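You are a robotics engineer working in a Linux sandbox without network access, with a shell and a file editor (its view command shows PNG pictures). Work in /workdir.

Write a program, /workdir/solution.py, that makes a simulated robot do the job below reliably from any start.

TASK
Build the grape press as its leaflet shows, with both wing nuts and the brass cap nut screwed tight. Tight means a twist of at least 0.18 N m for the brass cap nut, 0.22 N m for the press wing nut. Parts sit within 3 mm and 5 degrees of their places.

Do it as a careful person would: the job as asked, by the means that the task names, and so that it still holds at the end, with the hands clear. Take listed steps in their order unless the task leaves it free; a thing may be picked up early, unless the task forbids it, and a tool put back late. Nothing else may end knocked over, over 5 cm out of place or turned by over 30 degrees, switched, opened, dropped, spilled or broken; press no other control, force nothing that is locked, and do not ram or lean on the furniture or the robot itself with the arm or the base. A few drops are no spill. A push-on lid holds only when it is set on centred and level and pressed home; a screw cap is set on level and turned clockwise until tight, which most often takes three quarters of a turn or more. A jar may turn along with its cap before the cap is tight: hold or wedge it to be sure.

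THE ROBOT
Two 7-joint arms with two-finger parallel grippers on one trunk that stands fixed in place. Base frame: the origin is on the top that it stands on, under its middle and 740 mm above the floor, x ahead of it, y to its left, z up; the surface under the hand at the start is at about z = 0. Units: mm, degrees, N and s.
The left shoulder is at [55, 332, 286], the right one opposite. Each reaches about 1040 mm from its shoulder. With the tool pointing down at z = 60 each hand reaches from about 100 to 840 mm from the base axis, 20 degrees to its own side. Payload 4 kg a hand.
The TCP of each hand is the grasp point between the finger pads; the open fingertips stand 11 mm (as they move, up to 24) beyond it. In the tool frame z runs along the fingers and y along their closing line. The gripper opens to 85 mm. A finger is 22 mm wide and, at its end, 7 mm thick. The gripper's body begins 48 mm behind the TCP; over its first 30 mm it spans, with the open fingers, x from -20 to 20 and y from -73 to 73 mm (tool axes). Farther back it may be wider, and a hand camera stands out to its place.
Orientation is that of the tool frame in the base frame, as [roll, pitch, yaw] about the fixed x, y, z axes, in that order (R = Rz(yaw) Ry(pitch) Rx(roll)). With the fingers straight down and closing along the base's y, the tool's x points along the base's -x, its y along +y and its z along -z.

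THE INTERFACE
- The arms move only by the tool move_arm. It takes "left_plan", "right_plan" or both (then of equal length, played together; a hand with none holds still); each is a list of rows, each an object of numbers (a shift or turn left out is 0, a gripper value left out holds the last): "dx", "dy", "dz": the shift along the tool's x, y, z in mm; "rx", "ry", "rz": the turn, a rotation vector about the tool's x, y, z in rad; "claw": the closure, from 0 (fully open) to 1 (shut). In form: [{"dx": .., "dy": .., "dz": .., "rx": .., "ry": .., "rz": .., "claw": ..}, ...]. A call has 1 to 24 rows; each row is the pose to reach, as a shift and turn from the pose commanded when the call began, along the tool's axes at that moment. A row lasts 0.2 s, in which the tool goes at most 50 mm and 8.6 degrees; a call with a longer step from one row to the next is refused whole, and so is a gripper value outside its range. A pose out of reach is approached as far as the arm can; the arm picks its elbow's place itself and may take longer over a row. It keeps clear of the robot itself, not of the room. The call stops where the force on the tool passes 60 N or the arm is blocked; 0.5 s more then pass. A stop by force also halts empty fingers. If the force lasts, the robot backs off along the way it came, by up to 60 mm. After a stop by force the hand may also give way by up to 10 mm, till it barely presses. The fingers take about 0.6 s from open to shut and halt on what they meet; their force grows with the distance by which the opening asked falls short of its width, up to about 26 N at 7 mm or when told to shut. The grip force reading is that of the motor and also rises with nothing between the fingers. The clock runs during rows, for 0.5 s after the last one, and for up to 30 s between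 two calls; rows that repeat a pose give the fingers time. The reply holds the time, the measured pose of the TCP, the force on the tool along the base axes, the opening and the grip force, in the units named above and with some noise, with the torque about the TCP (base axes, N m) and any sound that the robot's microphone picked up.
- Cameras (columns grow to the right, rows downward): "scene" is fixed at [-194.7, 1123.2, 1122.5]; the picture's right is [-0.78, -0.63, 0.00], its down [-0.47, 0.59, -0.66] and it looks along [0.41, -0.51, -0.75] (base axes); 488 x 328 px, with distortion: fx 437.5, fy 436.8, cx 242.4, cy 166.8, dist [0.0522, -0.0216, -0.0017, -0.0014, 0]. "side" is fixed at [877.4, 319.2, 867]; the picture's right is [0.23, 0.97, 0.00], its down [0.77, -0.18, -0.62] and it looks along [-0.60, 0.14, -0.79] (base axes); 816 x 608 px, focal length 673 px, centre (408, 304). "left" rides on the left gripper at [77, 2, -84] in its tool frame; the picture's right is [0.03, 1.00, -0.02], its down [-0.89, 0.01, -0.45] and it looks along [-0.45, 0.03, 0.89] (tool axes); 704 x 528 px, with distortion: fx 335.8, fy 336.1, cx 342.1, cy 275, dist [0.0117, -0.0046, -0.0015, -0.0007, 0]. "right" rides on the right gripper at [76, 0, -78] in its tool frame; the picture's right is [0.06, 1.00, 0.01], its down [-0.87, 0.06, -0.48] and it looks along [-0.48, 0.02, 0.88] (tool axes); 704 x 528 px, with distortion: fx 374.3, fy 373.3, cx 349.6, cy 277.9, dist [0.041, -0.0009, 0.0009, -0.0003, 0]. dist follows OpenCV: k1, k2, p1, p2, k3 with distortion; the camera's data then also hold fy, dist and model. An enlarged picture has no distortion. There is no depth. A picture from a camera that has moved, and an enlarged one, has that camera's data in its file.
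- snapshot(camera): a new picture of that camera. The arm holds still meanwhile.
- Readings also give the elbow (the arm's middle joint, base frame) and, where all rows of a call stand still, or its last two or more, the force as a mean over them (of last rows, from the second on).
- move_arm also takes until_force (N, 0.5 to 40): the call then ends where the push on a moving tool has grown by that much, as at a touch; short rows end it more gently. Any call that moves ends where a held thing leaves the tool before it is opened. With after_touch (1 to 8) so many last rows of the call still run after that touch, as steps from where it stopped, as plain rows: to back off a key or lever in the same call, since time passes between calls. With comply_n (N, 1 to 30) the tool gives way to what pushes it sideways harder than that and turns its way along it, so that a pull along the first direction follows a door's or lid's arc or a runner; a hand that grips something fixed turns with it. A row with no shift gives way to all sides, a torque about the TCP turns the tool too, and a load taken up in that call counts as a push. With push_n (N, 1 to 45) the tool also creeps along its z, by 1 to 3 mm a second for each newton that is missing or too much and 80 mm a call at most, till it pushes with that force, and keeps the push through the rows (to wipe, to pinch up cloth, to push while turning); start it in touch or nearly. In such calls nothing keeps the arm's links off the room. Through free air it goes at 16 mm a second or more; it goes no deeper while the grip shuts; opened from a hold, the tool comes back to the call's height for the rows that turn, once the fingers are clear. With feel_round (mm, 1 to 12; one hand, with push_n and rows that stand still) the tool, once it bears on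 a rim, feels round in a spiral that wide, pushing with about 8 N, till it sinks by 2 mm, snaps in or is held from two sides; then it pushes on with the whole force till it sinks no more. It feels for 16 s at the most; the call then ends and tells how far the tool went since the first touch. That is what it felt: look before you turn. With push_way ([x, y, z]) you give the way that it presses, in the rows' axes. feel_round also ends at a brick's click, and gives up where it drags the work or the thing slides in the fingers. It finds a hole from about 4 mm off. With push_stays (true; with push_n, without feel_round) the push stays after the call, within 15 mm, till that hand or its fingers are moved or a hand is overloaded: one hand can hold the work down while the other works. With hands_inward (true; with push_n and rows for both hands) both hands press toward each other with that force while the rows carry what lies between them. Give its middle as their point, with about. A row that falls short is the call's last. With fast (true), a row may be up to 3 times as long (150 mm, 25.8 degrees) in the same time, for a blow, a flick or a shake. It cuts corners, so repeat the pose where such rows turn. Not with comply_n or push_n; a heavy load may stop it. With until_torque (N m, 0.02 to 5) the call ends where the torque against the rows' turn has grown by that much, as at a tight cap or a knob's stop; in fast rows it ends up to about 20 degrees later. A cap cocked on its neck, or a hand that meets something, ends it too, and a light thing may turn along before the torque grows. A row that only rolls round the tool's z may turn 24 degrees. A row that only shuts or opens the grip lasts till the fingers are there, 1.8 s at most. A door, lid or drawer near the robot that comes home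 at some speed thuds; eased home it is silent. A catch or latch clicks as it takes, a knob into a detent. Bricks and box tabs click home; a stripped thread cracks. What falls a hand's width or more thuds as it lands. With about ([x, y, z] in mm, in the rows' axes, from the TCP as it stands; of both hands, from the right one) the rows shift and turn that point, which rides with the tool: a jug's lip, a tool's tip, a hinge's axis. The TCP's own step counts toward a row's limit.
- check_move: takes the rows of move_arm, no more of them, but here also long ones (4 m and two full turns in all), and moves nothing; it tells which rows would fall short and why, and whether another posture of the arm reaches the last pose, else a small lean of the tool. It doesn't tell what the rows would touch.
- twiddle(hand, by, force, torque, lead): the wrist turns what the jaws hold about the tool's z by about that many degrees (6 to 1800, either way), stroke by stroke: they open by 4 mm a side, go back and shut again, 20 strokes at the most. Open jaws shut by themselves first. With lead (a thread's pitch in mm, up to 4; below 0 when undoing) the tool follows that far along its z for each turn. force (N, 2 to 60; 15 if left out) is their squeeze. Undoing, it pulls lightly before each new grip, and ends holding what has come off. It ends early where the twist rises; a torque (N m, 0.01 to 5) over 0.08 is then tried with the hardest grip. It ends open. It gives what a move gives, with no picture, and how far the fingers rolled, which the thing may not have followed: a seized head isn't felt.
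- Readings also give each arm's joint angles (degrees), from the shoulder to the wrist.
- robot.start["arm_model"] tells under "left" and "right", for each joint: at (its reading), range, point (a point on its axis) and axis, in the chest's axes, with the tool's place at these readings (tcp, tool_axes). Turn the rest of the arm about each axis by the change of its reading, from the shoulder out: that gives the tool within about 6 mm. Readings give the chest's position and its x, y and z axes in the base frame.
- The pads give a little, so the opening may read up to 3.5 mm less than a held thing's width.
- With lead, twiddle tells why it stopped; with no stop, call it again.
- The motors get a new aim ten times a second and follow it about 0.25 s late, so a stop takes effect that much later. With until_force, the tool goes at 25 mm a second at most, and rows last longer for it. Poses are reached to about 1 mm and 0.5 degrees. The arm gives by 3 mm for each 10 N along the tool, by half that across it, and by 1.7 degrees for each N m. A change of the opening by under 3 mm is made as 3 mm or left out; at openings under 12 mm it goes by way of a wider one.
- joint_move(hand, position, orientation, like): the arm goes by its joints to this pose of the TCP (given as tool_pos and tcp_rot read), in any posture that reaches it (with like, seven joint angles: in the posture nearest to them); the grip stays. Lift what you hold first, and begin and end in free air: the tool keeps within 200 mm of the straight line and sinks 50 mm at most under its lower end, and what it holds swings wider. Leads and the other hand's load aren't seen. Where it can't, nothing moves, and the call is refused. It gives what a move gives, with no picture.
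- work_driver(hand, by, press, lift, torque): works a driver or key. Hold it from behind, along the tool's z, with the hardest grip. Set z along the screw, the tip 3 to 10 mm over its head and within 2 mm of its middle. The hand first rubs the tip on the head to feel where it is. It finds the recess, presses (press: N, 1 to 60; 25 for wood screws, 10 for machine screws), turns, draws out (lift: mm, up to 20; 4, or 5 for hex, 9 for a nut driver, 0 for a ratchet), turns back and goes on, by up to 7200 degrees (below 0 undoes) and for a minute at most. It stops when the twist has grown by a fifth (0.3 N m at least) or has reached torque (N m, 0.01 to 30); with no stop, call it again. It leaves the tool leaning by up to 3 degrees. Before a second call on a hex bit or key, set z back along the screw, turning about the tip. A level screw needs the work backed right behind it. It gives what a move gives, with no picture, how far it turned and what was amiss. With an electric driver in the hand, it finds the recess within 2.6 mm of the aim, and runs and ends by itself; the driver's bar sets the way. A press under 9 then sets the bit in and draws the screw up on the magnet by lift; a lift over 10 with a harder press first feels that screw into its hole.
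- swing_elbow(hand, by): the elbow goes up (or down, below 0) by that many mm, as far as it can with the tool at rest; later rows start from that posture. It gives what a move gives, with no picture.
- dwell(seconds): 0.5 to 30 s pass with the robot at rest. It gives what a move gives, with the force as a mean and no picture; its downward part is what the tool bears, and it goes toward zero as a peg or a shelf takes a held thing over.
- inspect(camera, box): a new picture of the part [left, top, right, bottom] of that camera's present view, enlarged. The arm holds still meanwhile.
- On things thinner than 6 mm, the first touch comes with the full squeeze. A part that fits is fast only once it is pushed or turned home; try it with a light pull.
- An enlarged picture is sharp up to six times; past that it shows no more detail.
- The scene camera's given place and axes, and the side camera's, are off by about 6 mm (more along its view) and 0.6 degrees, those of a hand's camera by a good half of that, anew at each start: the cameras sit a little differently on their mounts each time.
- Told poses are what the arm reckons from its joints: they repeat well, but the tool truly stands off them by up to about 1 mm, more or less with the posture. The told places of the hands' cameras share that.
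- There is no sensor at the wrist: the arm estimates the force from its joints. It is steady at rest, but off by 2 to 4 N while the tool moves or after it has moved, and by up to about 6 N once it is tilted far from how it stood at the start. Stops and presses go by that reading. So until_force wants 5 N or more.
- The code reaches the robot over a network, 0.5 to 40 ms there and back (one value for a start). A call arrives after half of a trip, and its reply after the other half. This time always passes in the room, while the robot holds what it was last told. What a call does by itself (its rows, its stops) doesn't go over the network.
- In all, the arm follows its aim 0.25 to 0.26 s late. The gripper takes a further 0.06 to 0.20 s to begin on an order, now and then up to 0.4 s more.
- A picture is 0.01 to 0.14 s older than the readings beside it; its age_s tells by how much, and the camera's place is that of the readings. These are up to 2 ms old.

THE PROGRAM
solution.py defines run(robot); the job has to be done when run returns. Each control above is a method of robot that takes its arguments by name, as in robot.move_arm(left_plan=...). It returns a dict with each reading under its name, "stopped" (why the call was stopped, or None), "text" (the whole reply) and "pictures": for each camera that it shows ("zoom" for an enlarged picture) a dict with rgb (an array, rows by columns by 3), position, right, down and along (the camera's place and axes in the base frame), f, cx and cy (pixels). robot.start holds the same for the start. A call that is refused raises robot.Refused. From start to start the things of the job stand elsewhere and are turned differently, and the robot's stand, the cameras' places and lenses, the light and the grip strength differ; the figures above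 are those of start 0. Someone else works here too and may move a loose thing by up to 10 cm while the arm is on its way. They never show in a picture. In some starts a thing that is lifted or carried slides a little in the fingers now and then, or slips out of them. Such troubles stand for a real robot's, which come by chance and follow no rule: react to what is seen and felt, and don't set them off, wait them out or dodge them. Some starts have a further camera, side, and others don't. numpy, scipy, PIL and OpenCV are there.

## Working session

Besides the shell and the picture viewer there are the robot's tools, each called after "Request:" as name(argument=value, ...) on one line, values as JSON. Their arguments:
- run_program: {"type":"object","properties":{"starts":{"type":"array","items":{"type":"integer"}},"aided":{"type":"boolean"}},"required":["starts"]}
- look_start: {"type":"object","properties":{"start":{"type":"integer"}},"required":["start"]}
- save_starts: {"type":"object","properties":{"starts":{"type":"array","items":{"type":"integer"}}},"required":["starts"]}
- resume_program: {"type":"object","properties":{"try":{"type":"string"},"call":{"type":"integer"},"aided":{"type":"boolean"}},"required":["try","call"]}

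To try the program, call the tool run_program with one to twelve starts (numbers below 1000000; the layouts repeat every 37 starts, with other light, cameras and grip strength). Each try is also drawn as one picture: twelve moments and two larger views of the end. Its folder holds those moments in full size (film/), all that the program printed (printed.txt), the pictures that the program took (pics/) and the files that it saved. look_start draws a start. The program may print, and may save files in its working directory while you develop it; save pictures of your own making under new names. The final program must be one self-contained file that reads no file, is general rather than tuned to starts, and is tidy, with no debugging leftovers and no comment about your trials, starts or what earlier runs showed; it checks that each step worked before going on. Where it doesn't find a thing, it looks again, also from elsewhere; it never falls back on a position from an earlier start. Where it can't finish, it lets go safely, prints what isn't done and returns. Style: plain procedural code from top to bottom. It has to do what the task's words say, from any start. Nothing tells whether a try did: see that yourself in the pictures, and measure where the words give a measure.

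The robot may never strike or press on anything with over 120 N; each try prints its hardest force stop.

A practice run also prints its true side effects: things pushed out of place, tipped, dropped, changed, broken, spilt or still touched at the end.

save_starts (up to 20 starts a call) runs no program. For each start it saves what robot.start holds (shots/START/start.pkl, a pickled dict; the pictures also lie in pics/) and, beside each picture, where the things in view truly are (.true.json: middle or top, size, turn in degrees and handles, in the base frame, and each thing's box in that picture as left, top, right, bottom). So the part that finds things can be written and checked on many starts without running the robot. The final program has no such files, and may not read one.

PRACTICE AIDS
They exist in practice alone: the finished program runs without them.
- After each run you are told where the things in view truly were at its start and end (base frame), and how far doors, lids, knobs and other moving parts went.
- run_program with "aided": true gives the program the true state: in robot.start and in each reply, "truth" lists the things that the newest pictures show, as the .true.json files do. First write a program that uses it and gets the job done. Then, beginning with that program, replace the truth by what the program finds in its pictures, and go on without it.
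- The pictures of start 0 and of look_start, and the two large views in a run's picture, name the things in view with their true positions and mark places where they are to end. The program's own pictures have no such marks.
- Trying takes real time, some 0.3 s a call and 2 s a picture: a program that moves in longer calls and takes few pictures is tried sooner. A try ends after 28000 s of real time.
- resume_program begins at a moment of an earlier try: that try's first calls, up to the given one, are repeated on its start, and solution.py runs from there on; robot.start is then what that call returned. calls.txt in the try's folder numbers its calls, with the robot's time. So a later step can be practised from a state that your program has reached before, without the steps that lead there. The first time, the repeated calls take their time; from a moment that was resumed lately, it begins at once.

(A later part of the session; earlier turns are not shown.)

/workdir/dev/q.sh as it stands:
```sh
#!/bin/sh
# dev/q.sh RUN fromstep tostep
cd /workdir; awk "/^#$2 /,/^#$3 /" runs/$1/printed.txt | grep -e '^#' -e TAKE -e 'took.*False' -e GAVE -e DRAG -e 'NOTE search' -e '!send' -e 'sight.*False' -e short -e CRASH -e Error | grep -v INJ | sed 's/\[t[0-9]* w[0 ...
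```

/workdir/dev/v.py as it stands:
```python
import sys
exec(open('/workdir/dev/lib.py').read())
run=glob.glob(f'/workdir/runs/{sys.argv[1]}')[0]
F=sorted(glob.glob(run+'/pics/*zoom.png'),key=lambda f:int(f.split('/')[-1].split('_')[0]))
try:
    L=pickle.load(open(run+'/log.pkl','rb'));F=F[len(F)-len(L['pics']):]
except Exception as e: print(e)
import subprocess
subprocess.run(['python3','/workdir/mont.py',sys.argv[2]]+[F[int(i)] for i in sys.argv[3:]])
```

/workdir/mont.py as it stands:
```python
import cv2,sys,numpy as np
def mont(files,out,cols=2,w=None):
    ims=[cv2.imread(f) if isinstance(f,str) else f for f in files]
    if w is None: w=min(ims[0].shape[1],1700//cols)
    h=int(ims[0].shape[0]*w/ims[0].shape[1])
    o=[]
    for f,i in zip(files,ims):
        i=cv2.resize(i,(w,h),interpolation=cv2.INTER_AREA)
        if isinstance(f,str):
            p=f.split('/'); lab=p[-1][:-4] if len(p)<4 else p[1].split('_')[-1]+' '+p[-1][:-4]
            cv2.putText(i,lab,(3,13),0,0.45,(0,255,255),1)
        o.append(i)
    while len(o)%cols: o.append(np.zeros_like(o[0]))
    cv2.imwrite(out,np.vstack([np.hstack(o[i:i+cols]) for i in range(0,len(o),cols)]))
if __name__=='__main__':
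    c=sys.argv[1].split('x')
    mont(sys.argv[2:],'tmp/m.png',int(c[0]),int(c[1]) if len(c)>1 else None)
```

```bash
cd /workdir; ls; dev/q.sh 053_start121 18 19 | tail -80
```

```text
dev
mk.sh
mont.py
pics
runs
shots
solution.py
src
start0
tmp
#18 call 753 cap nut
[p182] TAKE cap nut (96 -62 -6 y0 l0.0) left cost 4 w 24 tilt 0 (96 -62 19 y-50 l0.0) -> (281 -119 213 y18 l0.1)
 left 9 row 4: the held thing left the tool (114 -61 178 y-47 l0.4) 
[p185] TAKE cap nut (83 -57 -6 y2 l0.0) left cost 4 w 24 tilt 0 (83 -57 19 y-47 l0.0) -> (281 -119 213 y18 l0.1)
 left 5 until_force row 5: touch (280 -120 222 y18 l0.4) 
 short 10 [-0 -0.3]
 sight p190 False 0.14 sh 1.00 [ 0 -11 0. ] [-0 0 -0. ]
[p194] search [ 85. -58.] p191 0.01 [ 84 -58 0] L0
[p201] search [ 280. -121.] p194 0.58/0 [ 305 -149 115] L172 p198 0.65/0 [ 306 -149 116] L176
```

```bash
cd /workdir; cat src/h_run.py
```

```text
# ---------------------------------------------------------------- keeping track of the parts

ON_SEAT = (2, 2, 0.7, 1.5, 1.5, 3)


def close_look(job, hand, name, pose):
    return look(job, hand, middle_of(job, name, pose), view_radius(name))


def sight(job, hand, part, spread=None):
    """A close look at a part; tells whether it was seen near its known pose, and corrects that."""
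    facts, screens, fallen = PARTS[part.name], bodies(job, but=part), is_fallen(part.pose)
    picture, stave = close_look(job, hand, part.name, part.pose), part.name == "stave" and not fallen
    level = not stave and is_near(part.pose, lying(job, part.name, part.pose), 4, 1)
    spread = np.array(spread or (ON_TABLE if level else IN_RACK)) * (1, 1, 1, 1, 1, facts.period > 0 or fallen)
    found = locate(job, picture, part.name, part.pose, 6 if stave else 12, 90 if facts.lookalike else 12, spread, 2, screens)
    best = best_of(found + [fit_round(job, [picture], part.name, guess, np.minimum(spread, (2, 2, 2, 2, 2, 8)), screens)
                            for guess in (leanings(part.pose) if stave else [part.pose])])
    if best.score < facts.sure or best.share < 0.4:
        return False
    part.pose = best.pose @ turn(z=180 * (abs(yaw_of(inv(part.pose) @ best.pose)) > 90))
    return True


def sight_held(job, plan):
    """Sinks a little and measures how the part sits in the fingers; it may have slid along the pads and swung between them.

    Only the edges that keep their place in the picture while the hand sinks are the part's."""
    name, hand, screens = plan.part.name, plan.hand, bodies(job, but=plan.part)
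    before = close_look(job, hand, name, tool_pose(job, hand) @ plan.held)
    move(job, hand, shift(z=-30) @ tool_pose(job, hand), 15, until_force=15)
    picture = take_picture(job, hand, before.frame)
    picture.edges = np.where(before.edges[..., 2:] < picture.edges[..., 2:], before.edges, picture.edges)
    firm = 2 if name == "hoop" else 0.5
    twist = {"wing nut": 8, "hoop": 0.3}.get(name, 2 * (PARTS[name].period > 0))
    spread = (2, 2, 1, *((firm, 3) if abs(plan.grasp.tool[1, 1]) > 0.7 else (3, firm)), twist)
    best = fit_round(job, [picture], name, picture.tool @ plan.held, spread, screens)
    if best.score < PARTS[name].sure + 0.2:
        pinch = shift(z=fingertip(plan.grasp.width) - 6)
        slides = [pinch @ shift(x, 0, z) @ turn(y=angle) @ inv(pinch) @ plan.held
                  for x, z, angle in itertools.product((-5, 0, 5), (0, 5, 10), range(-16, 17, 8))]
        for held in slides + [plan.held @ turn(z=twist * steps) for steps in (-3, -2, 2, 3)]:
            slid = fit(job, [picture], name, picture.tool @ held, spread, 2, screens)
            if slid.score > best.score + 0.03:
                best = slid
    if best.score < 0.75 * PARTS[name].sure:
        return False
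    plan.held = inv(picture.tool) @ best.pose
    return True


def sight_started(job, plan):
    """Measures, without backing off, how far a part has gone onto its seat; tells whether it was seen there."""
    name = plan.part.name
    picture = close_look(job, plan.hand, name, plan.goal)
    best = best_of(fit_round(job, [picture], name, shift(z=z) @ plan.goal, (2, 2, 2, 2, 2, 0.3)) for z in (0, 5, 10))
    if best.score > PARTS[name].sure:
        plan.part.pose, plan.held = best.pose, inv(picture.tool) @ best.pose
    return best.score > PARTS[name].sure


def move_base(job, pose):
    """Notes the base's pose, and with it the poses of the parts that sit on it."""
    for thing in job.things:
        if thing.seat is not None:
            thing.pose = placed_on(job, pose, thing.seat)


def sight_seat(job, plan):
    """Measures the goal from where the hand is now, by the thing that takes the part; tells whether that was there."""
    facts, on_base = PARTS[plan.part.name], inv(job.base.pose) @ plan.goal
    host = min(named(job, facts.host), key=lambda thing: apart(thing.pose, plan.goal))
    if plan.seat[2, 3] > 150:
        picture = look(job, plan.hand, plan.goal[:3, 3], facts.radius + 45)
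    else:
        picture = look(job, plan.hand, apply(job.base.pose, (0, 0, 60)), 140)
    spread = (2, 2, 0.3, 0.02, 0.02, 0.5 * (host.name != "washer"))
    best = fit_round(job, [picture], host.name, host.pose, spread, bodies(job, but=host))
    if best.score > PARTS[host.name].sure:
        move_base(job, best.pose @ inv(host.pose) @ job.base.pose)
        plan.goal = job.base.pose @ on_base
    return best.score > PARTS[host.name].sure or best.share < 0.15


# ---------------------------------------------------------------- handling parts

def holds(job, plan):
    width = plan.grasp.width
    return max(0.7 * width, width - 4) < opening(job, plan.hand) < width + 3 + abs(plan.grasp.slant) / 3


def drag(job, plan):
    """Presses the shut fingertips on the part and pulls it along."""
    hand, start, end = plan.hand, plan.source @ plan.grasp.tool, plan.goal @ plan.grasp.tool
    if visit(job, hand, start @ shift(z=-HOVER)):
        set_opening(job, hand, 0)
        if move(job, hand, start @ shift(z=-3), 5, until_force=12):
            follow(job, hand, [start] * 5 + paced(line(start, end), 6), push_n=9, push_way=(-start[2, :3]).tolist(), until_force=20)
        move(job, hand, tool_pose(job, hand) @ shift(z=-HOVER), 25)
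        set_opening(job, hand, 85)
    job.failed.append((hand, start))
    find_again(job, plan.part, plan.goal)


def take(job, plan):
    """Grips the part, if it still lies where it was planned for."""
    hand, part, grasp = plan.hand, plan.part, plan.grasp
    part.pose = plan.source
    if visit(job, hand, part.pose @ grasp.before @ shift(z=-HOVER)):
        set_opening(job, hand, 85)
        if not sight(job, hand, part):
            find_again(job, part, part.pose)
        if not is_near(plan.source, part.pose, 6, 8):
            return False
        tool = part.pose @ grasp.before
        set_opening(job, hand, grasp.open)
        if move(job, hand, tool @ shift(z=-35), until_force=15) and move(job, hand, tool, 5, until_force=12):
            picture = close_look(job, hand, part.name, part.pose)
            best = fit_round(job, [picture], part.name, part.pose, AT_REST, bodies(job, but=part))
            if best.score > 0.6 * PARTS[part.name].sure:
                pinched = apply(inv(picture.tool) @ best.pose, grasp.centre) * (1, 0, 1)
                plan.source, plan.held = best.pose, shift(*pinched - apply(inv(grasp.tool), grasp.centre)) @ inv(grasp.tool)
                set_opening(job, hand, 0)
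                if holds(job, plan):
                    return True
                set_opening(job, hand, grasp.open)
        move(job, hand, tool @ shift(z=-HOVER))
    job.failed.append((hand, part.pose @ grasp.before))
    return False


def lower(job, plan, goal, lead):
    """Lowers the held part till it bears on something, eases off, and tells how far it stays above the goal."""
    hand, tool, here = plan.hand, goal @ inv(plan.held), tool_pose(job, plan.hand)
    above = shift(z=(here - tool)[2, 3]) @ tool
    if not follow(job, hand, paced(line(here, above), 15) + paced(line(above, shift(z=lead + 5) @ tool), 15), until_force=15):
        return UNFIT
    if move(job, hand, shift(z=-1.5) @ tool, 3, until_force=12):
        here = tool_pose(job, hand)
        follow(job, hand, [shift(z=(here - tool)[2, 3] + 1.5) @ here])
    return (tool_pose(job, hand) - tool)[2, 3]


def insert(job, plan):
    """Carries the held part to the press and tells whether it got onto its seat, or is ready to be fastened there."""
    hand, name = plan.hand, plan.part.name
    lead = PARTS[name].lead * job.size
    for go, aside in zip((travel, move, move, move, move), ((0, 0), (0, 1.5), (0, -1.5), (1.5, 0), (-1.5, 0))):
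        if not (holds(job, plan) and go(job, hand, shift(z=PARTS[name].hover) @ plan.goal @ inv(plan.held))):
            break
        plan.part.pose = tool_pose(job, hand) @ plan.held
        if not sight_seat(job, plan):
            find_again(job, job.base, job.base.pose)
            move_base(job, job.base.pose)
            return False
        if not (holds(job, plan) and sight_held(job, plan)):
            break
        if name == "hoop" or lower(job, plan, plan.goal @ shift(*aside), lead) < (lead + 3 if "nut" in name else 7):
            return holds(job, plan)
    if holds(job, plan):
        job.failed.append((hand, plan.goal @ plan.grasp.tool))
    return False


def set_down(job, plan, place):
    """Carries the held part to a place on the table or in the rack, and tells whether it rests there."""
    plan.seat, plan.goal = None, place
    hover = shift(z=PARTS[plan.part.name].hover) @ place @ inv(plan.held)
    if not ((visit(job, plan.hand, hover) or is_near(tool_pose(job, plan.hand), hover, 40, 10)) and holds(job, plan)):
        return False
    return lower(job, plan, place, 22) < 12


def carry(job, plan):
    """Lifts the held part and tells whether it got onto the press; else it is set down on its way there, or put back."""
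    inserted, places = False, [plan.source] if plan.seat is not None else [plan.goal, plan.source]
    try:
        move(job, plan.hand, shift(z=40) @ tool_pose(job, plan.hand), 12)
        inserted = plan.seat is not None and insert(job, plan)
    finally:
        for place in places:
            if inserted or not holds(job, plan) or set_down(job, plan, place):
                break
    return inserted


def let_go(job, plan):
    """Opens the fingers and backs off; tells whether the part was left upright at its goal or its source, and notes its pose."""
    hand, part = plan.hand, plan.part
    part.pose = tool_pose(job, hand) @ plan.held
    places = [place for place in (plan.goal, plan.source) if apart(part.pose, place) < 20 and not is_fallen(place)]
    if places and not is_started(part, plan.goal):
        part.pose = places[0] @ turn(z=yaw_of(inv(places[0]) @ part.pose))
    set_opening(job, hand, max(plan.grasp.open, opening(job, hand)))
    if tool_pose(job, hand)[2, 3] < TRAVEL_HEIGHT - HOVER:
        move(job, hand, tool_pose(job, hand) @ shift(z=-HOVER), 25)
    return len(places) > 0


def press_hoop(job, plan):
    """Presses the hoop onto the staves and centres it. Held by one lug, it has to be leaned to its far side and stirred."""
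    hand, lug, rows = plan.hand, shift(*plan.grasp.centre), np.arange(1, 97)
    leans = np.interp(rows, (6, 30, 84, 94), (0, 5, 5, 0)) * np.sign(plan.grasp.centre[1])
    stirs = np.interp(rows, (6, 18, 76, 86), (0, 3, 3, 0)) * np.exp(1j * np.pi * rows / 6)
    for depth in (13.5, 15, 17, 19):
        height = min((tool_pose(job, hand) @ plan.held - plan.goal)[2, 3], 18)
        move(job, hand, shift(z=height) @ plan.goal @ inv(plan.held), 15)
        heights = np.interp(rows, (0, 6, 40, 84, 94), (height, height / 2, -depth, -depth, -1))
        follow(job, hand, [plan.goal @ shift(stir.real, stir.imag, z) @ lug @ turn(x=lean) @ inv(lug) @ inv(plan.held)
                           for z, lean, stir in zip(heights, leans, stirs)], until_force=30)
        if not sight_started(job, plan):
            break
        height = (plan.part.pose - plan.goal)[2, 3]
        if height < 1.5 and lean_of(plan.part.pose) < 2:
            if holds(job, plan):
                move(job, hand, shift(z=height) @ plan.goal @ inv(plan.held), 1)
            return True
        if not holds(job, plan):
            break
    return False


def screw_wing_nut(job, plan):
    """Turns the held wing nut down by half turns. It is tight when the torque rises with its wings against the pads."""
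    hand, held = plan.hand, plan.held
    held = turn(z=-wrap(yaw_of(held), 180)) @ shift(*-held[:3, 3]) @ held
    held[:3, 3] = plan.held[:3, 3]
    first = nut = tool_pose(job, hand) @ held
    begin, stops = wrap(yaw_of(inv(nut) @ plan.goal) - 105) + 105, 0
    for _ in range(26):
        angles = np.linspace(0, np.clip(225 - begin, 10, 180), 25)[1:]
        rows = [{"rz": float(np.radians(angle)), "dz": float(STUD_PITCH * angle / 360)} for angle in angles]
        pushing = {"push_n": 6} if nut[2, 3] > first[2, 3] - 1 else {}
        ran = send(job, hand, rows, about=held[:3, 3].tolist(), until_torque=0.6, **pushing)
        set_opening(job, hand, 62)
        picture = look(job, hand, nut[:3, 3], 45)
        unslipped = picture.tool @ held
        best = best_of(fit(job, [picture], "wing nut", unslipped @ turn(z=lag), (2, 2, 2, 1, 1, 8), 1.5) for lag in range(-24, 57, 8))
        if best.score < PARTS["wing nut"].sure:
            return False
        nut, plan.held = best.pose, inv(picture.tool) @ best.pose
        stops = stops + 1 if not ran and yaw_of(inv(unslipped) @ nut) > 24 else 0
        if stops == 2:
            return True
        start = shift(*first[:2, 3], nut[2, 3]) @ turn(z=yaw_of(plan.goal))
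        now, begin = wrap(yaw_of(inv(unslipped) @ start) - 105) + 105, wrap(yaw_of(inv(nut) @ start) - 75, 180) + 75
        way_back = [start @ turn(z=-angle) @ inv(held) for angle in np.linspace(now, begin, 12)]
        follow(job, hand, way_back, fast=True)
        follow(job, hand, way_back[-1:])
        set_opening(job, hand, 0)
    return False


def screw_cap_nut(job, plan):
    """Turns the held cap nut down till it has twice borne the torque. The fingertips are kept off the handle."""
    lowest, stops = shift(z=4) @ plan.goal @ inv(plan.held), 0
    for _ in range(10):
        job.reading = job.robot.twiddle(hand=plan.hand, by=680, force=20, torque=0.35, lead=SPINDLE_PITCH)
        borne = re.search(r"torque asked|at about ([\d.]+) N m", job.reading["stopped"] or "")
        stops += bool(borne) and float(borne[1] or 0.35) > 0.2
        if stops == 2:
            return sight_started(job, plan)
        here = tool_pose(job, plan.hand)
        move(job, plan.hand, shift(z=max(0, (lowest - here)[2, 3])) @ here)
    return False


def is_seated(plan):
    """Whether the part is at its goal. A nut is judged by its height, as tightening it may shift the whole press."""
    part, middle = plan.part, shift(*SHAPES[plan.part.name].points.mean(0))
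    if "nut" in part.name:
        return is_started(part, plan.goal) and abs((part.pose - plan.goal)[2, 3]) < 3
    return is_near(part.pose @ middle, plan.goal @ middle, 3, 5)


def mount(job, name, seat):
    """Puts a part on its seat, and tries again till it is seen to sit there."""
    fasten = {"hoop": press_hoop, "wing nut": screw_wing_nut, "cap nut": screw_cap_nut}.get(name)
    for _ in range(16):
        plan = plan_for(job, name, seat)
        if plan.cost >= UNFIT:
            raise Stuck(f"the {name} is out of reach")
        if not plan.grasp.width:
            drag(job, plan)
            continue
        if not take(job, plan):
            continue
        part = plan.part
        try:
            inserted = plan.seat is not None and is_started(part, plan.goal) or carry(job, plan)
            fast = not fasten or inserted and fasten(job, plan)
        finally:
            known = let_go(job, plan)
        if not (known and sight(job, plan.hand, part, ON_SEAT if inserted else None)):
            find_again(job, part, plan.source)
        elif inserted and not is_seated(plan):
            sight_seat(job, plan)
        if plan.seat is not None and fast and is_seated(plan):
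            part.seat = seat @ turn(z=yaw_of(inv(job.base.pose @ seat) @ part.pose))
            move_base(job, job.base.pose)
            return
    raise Stuck(f"the {name} could not be fitted")


# ---------------------------------------------------------------- the job

def new_job(robot):
    job = Record(robot=robot, reading=robot.start, cameras={}, size=1.0, things=[], views_used=[], failed=[],
                 base=Record(name="base", pose=None, seat=np.eye(4)))
    for hand in SIDE:
        shot = robot.start["pictures"][hand]
        told = inv(tool_pose(job, hand)) @ camera_pose(shot)
        job.cameras[hand] = Record(told=told, mount=told, focal=shot["f"], centre=np.array([shot["cx"], shot["cy"]]),
                                   frame=np.array(shot["rgb"].shape[1::-1]))
    job.hand = min(SIDE, key=lambda hand: tool_pose(job, hand)[1, 3] * SIDE[hand])
    return job


def steps(job):
    """The parts and their seats in the leaflet's order. The slots that are hardest to get at are filled first."""
    def stretch(seat):
        return abs(min(apart(placed_on(job, job.base.pose, seat), shift(*shoulder)) for shoulder in SHOULDER.values()) - 480)

    slots = [turn(z=36 * slot) @ shift(SLOT_RADIUS, 0, FLOOR) @ turn(z=90) for slot in range(10)]
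    return ([("strainer", shift(z=FLOOR))]
            + [("stave", slot) for slot in slots[::5] + sorted(slots[1:5] + slots[6:], key=stretch, reverse=True)]
            + [("hoop", shift(z=117)), ("crossbar", shift(z=116))]
            + [("washer", shift(side * POST, 0, 176)) for side in (1, -1)]
            + [("wing nut", shift(side * POST, 0, 184)) for side in (1, -1)]
            + [("handle", shift(z=194)), ("cap nut", shift(z=208))])


def run(robot):
    job = new_job(robot)
    try:
        for _ in range(3):
            find_base(job)
            if calibrate(job):
                break
        else:
            raise Stuck("the base could not be measured")
        survey(job)
        find_staves(job)
        for name, seat in steps(job):
            mount(job, name, seat)
    except (Stuck, robot.Refused) as reason:
        loose = [thing.name for thing in job.things if thing.seat is None and "rack" not in thing.name]
        print(f"Not done, as {reason}. Still to be fitted:", ", ".join(loose) or "all parts")
    for hand in sorted(SIDE, key=lambda hand: hand != job.hand):
        with contextlib.suppress(robot.Refused):
            park(job, hand)
```

```bash
cd /workdir; ls runs/053_start121; tail -60 runs/053_start121/printed.txt | cut -c1-400; tail -70 runs/053_start121/calls.txt | cut -c1-250
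```

```text
calls.txt
film
film.png
log.pkl
pics
printed.txt
solution.py
   short 9.2 [ 0.2 -0.1]
   !send c585 t1127.3 left 24 about until_torque row 18: torque (332.0 -37.2 191.2 y-51.6 l0.4) 
   !send c591 t1135.7 left 24 about until_torque row 7: torque (331.7 -37.0 191.5 y-55.1 l0.0) 
   tight True 8.8/0/61 7.9/0/59 7.4/0/58 6.5/0/59 5.9/0/59 5.1/0/58 4.3/0/58 3.4/0/59 2.8/0/57 2.0/0/60 1.2/0/60 0.6/0/59 -0.1/0/60 -0.3/31/53 -0.3/33/53
   sight p151 True 0.71 sh 0.95 [ 0.4 -0.1 -0. ] [-0.1 -0.3  0.2]
#16 call 596 wing nut
[t1139 w1453 p152] NOTE DRAG cost 78 tilt 20 [ 139. -283.    3.] [ 189. -291.    3.]
   straighten left (332.0 -36.7 360.9 y-54.8 l0.2) [ 96  33  79  74 -33  97  31] [54 20  1 72  0 88  2] None 4.2s
[t1191 w1498 p155]   NOTE search [ 189. -291.] p152 0.60/1.0 [ 189 -293    4] L0
[t1191 w1498 p155]   found again wing nut (188.9 -292.8 -5.2 y-79.2 l0.0)
[t1191 w1498 p155] TAKE wing nut (188.9 -292.8 -5.2 y-79.2 l0.0) left cost 5.8 w 20 tilt 0 (188.9 -292.8 20.9 y-79.2 l0.0) -> (232.5 -198.7 191.1 y68.6 l0.1)
   !send c618 t1212.7 left 7   row 1 (row 1: the arm would meet the other arm; short by 39.0 mm and 1.0 degrees) (228.0 -264.2 360.9 y-75.1 l0.2) [ 67  56 -64  16  56 116  -9]
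   refused joint_move it found no way there; nothing moved
   straighten left (227.0 -262.1 360.0 y-75.1 l0.3) [ 67  56 -66  17  57 116  -9] [ 67  56 -66  17  57 116  -9] None 0.0s
   sight p155 True 0.60 sh 1.00 [ 0.1 -0.3 -0.8] [-0.  -0.   0.3]
   guide p156 0.70 sh 1.00 [ 0.1  0.4 -0.4] [-0.  -0.1 -0.1]
   took t1224.8 True w 0.1 40.6 [1.4, 0.8, 0.6]
   base p157 0.67 sh 0.83 [-0.5  0.1  0.1] [-0.  0. -0.]
   held p159 0.65 sh 0.92 [-0.3  0.  -0.4] [-0.1 -0.3 -0.4] w 0.1
   !send c638 t1241.2 left 6 until_force row 6: touch (233.4 -200.2 200.7 y68.8 l0.9) 
   short 8.6 [ 1.  -1.6]
   !send c717 t1410.2 left 24 about until_torque row 18: torque (233.2 -201.1 192.0 y-54.1 l0.4) 
   !send c723 t1418.7 left 24 about until_torque row 7: torque (233.1 -201.0 191.7 y-58.7 l0.2) 
   tight True 9.2/-4/56 8.3/0/60 7.4/0/58 6.8/0/60 6.4/0/61 5.6/0/60 4.7/0/61 4.0/0/60 3.2/0/61 2.5/0/63 1.6/0/63 1.0/0/60 0.2/0/60 -0.3/30/55 -0.4/34/54
   sight p175 True 0.65 sh 0.92 [-0.7  0.   0.2] [ 0.1  0.4 -0.1]
#17 call 728 handle
[t1422 w1865 p176] TAKE handle (466.5 -194.9 -6.4 y37.6 l0.0) left cost 0.8 w 16 tilt 0 (466.5 -194.9 19.8 y37.6 l0.0) -> (281.6 -118.2 200.5 y58.6 l0.1)
   sight p176 True 0.48 sh 1.00 [-0.6 -1.2 -0.9] [0.  0.  0.2]
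   guide p177 0.47 sh 1.00 [-0.1  0.   0.1] [0.1 0.2 0. ]
   took t1438.1 True w 0.6 40.6 [-0.2, -0.3, 0.0]
   straighten left (280.9 -118.5 359.6 y58.5 l0.3) [ 96  36  69  64 -34 100 -97] [  64   26    0   63    0   91 -122] None 3.7s
   base p178 0.71 sh 0.28 [-1.2 -0.2  0.2] [-0.   0.   0.2]
   held p180 0.44 sh 1.00 [ 0.1  0.  -0.3] [-0.  -0.2  0.1] w 0.6
   short -0.8 [0.6 0.1]
   sight p181 True 0.53 sh 0.96 [ 0.4  0.2 -0.6] [ 0.8  0.1 -0.1]
#18 call 753 cap nut
[t1459 w1907 p182] TAKE cap nut (96.0 -62.0 -6.2 y0.0 l0.0) left cost 4.6 w 24 tilt 0 (96.0 -62.0 19.8 y-50.0 l0.0) -> (281.1 -119.3 213.5 y18.8 l0.1)
   sight p182 True 0.73 sh 1.00 [-0.5 -0.3 -0.2] [0. 0. 0.]
   guide p183 0.71 sh 1.00 [ 0.1 -0.  -0.3] [ 0.  0. -2.]
   took t1474.1 True w -0.3 40.8 [-1.7, -0.4, -0.9]
   !send c765 t1476.7 left 9 row 4: the held thing left the tool (114.6 -61.7 178.0 y-47.7 l0.4) 
   sight p184 True 0.60 sh 1.00 [-11.7   4.9   0.6] [0. 0. 0.]
[t1479 w1924 p185] TAKE cap nut (83.7 -57.8 -6.2 y2.3 l0.0) left cost 4.7 w 24 tilt 0 (83.7 -57.8 19.8 y-47.7 l0.0) -> (281.1 -119.3 213.5 y18.8 l0.1)
   sight p185 True 0.62 sh 1.00 [0.6 0.2 1. ] [0. 0. 0.]
   guide p186 0.57 sh 1.00 [ 0.6 -0.4  1.4] [-0.  0. -0.]
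   took t1492.8 True w -0.3 40.7 [-0.6, -1.5, -0.5]
   base p187 0.43 sh 0.50 [ 0.1 -0.3 -0. ] [ 0.  0. -0.]
   held p189 0.63 sh 0.88 [ 0.2 -0.1 -0.7] [ 0.1  0.1 -0. ] w -0.3
   !send c788 t1506.1 left 5 until_force row 5: touch (280.2 -120.0 222.5 y18.9 l0.4) 
   short 10.3 [-0.5 -0.3]
   tight False None
   sight p190 False 0.14 sh 1.00 [  0.6 -11.8   0. ] [-0.3  0.3 -0. ]
   straighten right (169.8 -661.8 397.8 y-71.9 l0.3) [ -7  10  79  86 -10  92  14] [-71   5   1  85   0  91   0] None 4.4s
[t1607 w2067 p194]   NOTE search [ 85. -58.] p191 0.01/1.0 [ 84 -58   0] L0
   straighten left (362.1 -116.8 361.3 y-161.4 l21.9) [  7  38 -78  76  32  72  82] [ 39  20 -12  77 -11  67 113] None 3.9s
[t1698 w2173 p201]   NOTE search [ 280. -121.] p194 0.58/0.9 [ 305 -149  115] L172 p198 0.65/0.9 [ 306 -149  116] L176
[t1698 w2173 p201]   found again cap nut (306.0 -148.7 121.3 y-17.8 l3.7)
Not done, as the cap nut is out of reach. Still to be fitted: cap nut
[t1732 w2600 p201] END
                                                                                                                                                                                                                                                                                                                                                                                                                
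776 1491.5 s inspect
777 1492.8 s move_arm
778 1494.1 s move_arm
779 1496.7 s move_arm
780 1498.9 s move_arm
781 1499.9 s move_arm
782 1499.9 s inspect
783 1500.1 s inspect
784 1501.9 s move_arm
785 1502.0 s inspect
786 1504.5 s move_arm
787 1506.1 s move_arm
788 1543.2 s twiddle
789 1544.0 s move_arm
790 1546.0 s twiddle
791 1546.8 s move_arm
792 1548.8 s twiddle
793 1549.6 s move_arm
794 1551.6 s twiddle
795 1552.4 s move_arm
796 1554.4 s twiddle
797 1555.2 s move_arm
798 1557.2 s twiddle
799 1557.9 s move_arm
800 1560.0 s twiddle
801 1560.7 s move_arm
802 1562.8 s twiddle
803 1563.5 s move_arm
804 1565.6 s twiddle
805 1566.3 s move_arm
806 1568.4 s twiddle
807 1569.1 s move_arm
808 1570.2 s move_arm
809 1571.8 s move_arm
810 1571.8 s inspect
811 1573.1 s move_arm
812 1575.2 s move_arm
813 1575.2 s inspect
814 1580.8 s move_arm
815 1582.5 s move_arm
816 1586.9 s joint_move
817 1592.2 s move_arm
818 1593.9 s move_arm
819 1594.0 s inspect
820 1599.5 s move_arm
821 1601.3 s move_arm
822 1607.2 s move_arm
823 1607.2 s inspect
824 1618.5 s move_arm
825 1620.4 s move_arm
826 1620.5 s inspect
827 1624.3 s joint_move
828 1629.7 s move_arm
829 1632.8 s move_arm
830 1632.8 s inspect
831 1638.4 s move_arm
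832 1639.3 s move_arm
833 1639.3 s inspect
834 1645.7 s move_arm
835 1646.6 s move_arm
836 1651.0 s move_arm
837 1651.0 s inspect
838 1685.6 s move_arm
839 1685.6 s inspect
840 1688.4 s move_arm
841 1688.4 s inspect
842 1694.0 s move_arm
843 1697.6 s move_arm
844 1697.7 s inspect
845 1731.8 s move_arm
```

```bash
cd /workdir; cat dev/x_log.py | head -150; python3 dev/v.py 053_start121 3x600 187 188 189 190 194 198
```

```text
# ======== dev logging
import time as _t, pickle as _pk
np.set_printoptions(suppress=True,linewidth=200,precision=2)
_L=Record(n=0,pics=[],fits=[],t0=_t.time(),job=None,depth=0,calls=0)
def _ps(T): return '(%.1f %.1f %.1f y%.1f l%.1f)'%(*T[:3,3],yaw_of(T),lean_of(T) if T[2,2]>-.3 else 180-lean_of(T))
def _wrap(name,after=None,before=None):
    if name not in globals(): return
    f=globals()[name]
    def g(*a,**k):
        if before: before(*a,**k)
        r=f(*a,**k)
        if after: after(r,*a,**k)
        return r
    globals()[name]=g
def _pic(p,job,hand,frame):
    p.n=_L.n;_L.n+=1;_L.pics.append(dict(hand=hand,tool=p.tool,pose=p.pose,w=opening(job,hand),size=job.size,things=[(t.name,t.pose.copy()) for t in job.things]))
_wrap('take_picture',_pic)
_wrap('fit',lambda r,job,p,name,guess,spread,*a,**k:_L.fits.append((p[0].n,name,guess,r.pose,r.score,r.share,job.size,spread)))
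def _send(r,job,hand,rows,**k):
    if not r or 'out of reach' in job.reading['text']: print('   !send c%d t%.1f'%(_L.calls,job.reading['time_s']),hand,len(rows),*k,(job.reading['stopped'] or '').split(';')[0][11:90].replace(' (%s hand)'%hand,'').replace('the force on the tool changed by as much as was asked','touch').replace('the torque grew by the amount asked','torque'),*[l.split('can:')[1] for l in job.reading['text'].split('\n') if 'out of reach' in l],_ps(tool_pose(job,hand)),np.round(job.reading[hand+'_joint angles']).astype(int) if 'out of reach' in job.reading['text'] else '')
_wrap('send',_send)
def _st(job): return '[t%.0f w%.0f p%d]'%(job.reading['time_s'],_t.time()-_L.t0,_L.n)
_wrap('new_job',lambda r,*a:setattr(_L,'job',r))
_wrap('find_base',lambda r,job:print(_st(job),'base',_ps(job.base.pose),job.size))
_wrap('least_squares',lambda r,*a,**k:print('  calib n',len(r.fun)//6-2,'rms',np.sqrt((r.fun[:-12].reshape(-1,6)**2).mean(0)),r.x))
_wrap('calibrate',lambda r,job:print(_st(job),'calibrated',r,_ps(job.base.pose),'%.4f'%job.size))
_wrap('survey',lambda r,job:print(_st(job),'survey','leaflet',_ps(job.leaflet),*[t.name+_ps(t.pose) for t in job.things]))
_wrap('find_staves',lambda r,job:print(_st(job),'staves',*[_ps(t.pose) for t in job.things if t.name=='stave']))
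def _tk(job,plan): print(_st(job),'TAKE',plan.part.name,_ps(plan.source),plan.hand,'cost %.1f w %.0f'%(plan.cost,plan.grasp.width),'tilt',plan.grasp.tilt,_ps(plan.source@plan.grasp.before),'->',_ps(plan.goal@plan.grasp.tool))
_wrap('take',lambda r,job,plan:print('   took t%.1f'%job.reading['time_s'],r,'w %.1f'%(opening(job,plan.hand)-plan.grasp.width),job.reading[plan.hand+'_gripper_force'],job.reading[plan.hand+'_force']),_tk)
_wrap('drag',None,lambda job,plan:print(_st(job),'NOTE DRAG cost %.0f tilt %d'%(plan.cost,plan.grasp.tilt),*[middle_of(job,plan.part.name,T).round() for T in(plan.source,plan.goal)]))
def _best(name): return max([f for f in _L.fits if f[0]==_L.n-1 and f[1]==name],key=lambda f:f[4])
def _d(A,B): E=inv(A)@B;return '%s %s'%(E[:3,3].round(1),turn_of(E).round(1))
_wrap('sight',lambda r,job,hand,part,*a:print('   sight p%d'%(_L.n-1),r,'%.2f sh %.2f'%_best(part.name)[4:6],_d(_L.was,_best(part.name)[3])),lambda job,hand,part,*a:setattr(_L,'was',part.pose))
_wrap('sight_held',lambda r,job,plan:print('   held p%d %.2f sh %.2f'%(_L.n-1,*_best(plan.part.name)[4:6]),_d(_L.was,plan.held),'w %.1f'%(opening(job,plan.hand)-plan.grasp.width)),lambda job,plan:setattr(_L,'was',plan.held))
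_wrap('sight_seat',lambda r,job,plan:print('   base p%d %.2f sh %.2f'%(_L.n-1,*_best(_L.fits[-1][1])[4:6]),_d(_L.was,job.base.pose)),lambda job,plan:setattr(_L,'was',job.base.pose))
_wrap('find_again',lambda r,job,part,src:_se(job,part) or print(_st(job),'  found again',part.name,_ps(part.pose)))
def _se(job,part):
    B={}
    for n,s in _L.set:
        if n not in B or s.score>B[n].score: B[n]=s
    _L.set=[]
    if B: print(_st(job),'  NOTE search',_L.spot[:2].round(),*['p%d %.2f/%.1f %s L%.0f'%(n,s.score,s.share,middle_of(job,part.name,s.pose).round().astype(int),lean_of(s.pose)) for n,s in B.items()])
_L.set=[]
_wrap('search',None,lambda job,name,spot,o:(_se(job,Record(name=name)),setattr(_L,'spot',spot)))
_wrap('find_again',None,lambda job,part,src:(setattr(_L,'spot',src[:3,3]),setattr(_L,'set',[])))
_wrap('settle',lambda r,job,P,*a:r.share>.45 and _L.set.append((min(p.n for p in P),r)))
_L.snaps=[];_L.moves=[];_L.sounds=[]
def _dump(j): return {k:v for k,v in vars(j).items() if k not in('robot','reading')}
def _snap(job,name,*a): print('#%d call %d %s'%(len(_L.snaps),_L.calls,name));_L.snaps.append((_L.calls,_pk.dumps(_dump(job))))
_wrap('mount',None,_snap)
def _ph(r,job,plan):
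    for n in range(_L.n0,_L.n):
        b=max([f for f in _L.fits if f[0]==n],key=lambda f:f[4]);print('   %spressed p%d %.2f'%('NOTE '*(n>_L.n0 or not r),n,b[4]),_d(plan.goal,b[3]),'w %.1f'%_L.pics[n]['w'])
_wrap('press_hoop',_ph,lambda job,plan:setattr(_L,'n0',_L.n))
_wrap('fit_round',lambda r,job,p,name,guess,spread,*a:spread is AT_REST and print('   guide p%d %.2f sh %.2f'%(p[0].n,r.score,r.share),_d(guess,r.pose)))
_wrap('screw_cap_nut',lambda r,job,plan:print('   tight',r,job.reading['stopped']))
def _sw(r,job,plan):
    o=[]
    for n in range(_L.n0,_L.n):
        F=[f for f in _L.fits if f[0]==n];b=max(F,key=lambda f:f[4]);o.append('%.1f/%d/%d'%((b[3][2,3]-job.base.pose[2,3])/job.size-184,yaw_of(inv(F[3][2])@b[3]),b[4]*100))
    print('   tight',r,*o)
_wrap('screw_wing_nut',_sw,lambda job,plan:setattr(_L,'n0',_L.n))
_wrap('lower',lambda r,job,plan,goal,lead:print('   short %.1f'%r,(tool_pose(job,plan.hand)-goal@inv(plan.held))[:2,3].round(1)))
def _sr(r,job,hand):
    if abs(_L.q[2])>=65: print('   straighten',hand,_ps(tool_pose(job,hand)),np.round(_L.q).astype(int),np.round(job.reading[hand+'_joint angles']).astype(int),job.reading['stopped'],'%.1fs'%(job.reading['time_s']-_L.tq))
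_wrap('straighten',_sr,lambda job,hand:(setattr(_L,'q',job.reading[hand+'_joint angles']),setattr(_L,'tq',job.reading['time_s'])))
_wrap('follow',lambda r,job,hand,poses,**k:_L.moves.append((hand,len(poses),k,r,_L.from_,poses[-1],tool_pose(job,hand),job.reading[hand+'_force'],_L.n)),lambda job,hand,poses,**k:setattr(_L,'from_',tool_pose(job,hand)))
class _R:
    def __init__(s,r): s.r=r;s.start=r.start;s.Refused=r.Refused
    def __getattr__(s,n):
        f=getattr(s.r,n)
        def g(**k):
            _L.calls+=1
            try: o=f(**k)
            except s.Refused as e: print('   refused',n,e);raise
            for l in o['text'].split('\n'):
                if 'sound' in l or 'thud' in l or 'crack' in l or 'microph' in l: print('   ~call',_L.calls,l)
            return o
        return g
_run=run
def run(robot):
    try: _run(_R(robot))
    except Exception:
        import traceback;print('CRASH',traceback.format_exc()[-900:])
    finally:
        j=_L.job
        _pk.dump(dict(pics=_L.pics,fits=_L.fits,job=_dump(j),snaps=_L.snaps,moves=_L.moves,calls=_L.calls),open('log.pkl','wb'))
        print(_st(j),'END');print(' '*3000)
```

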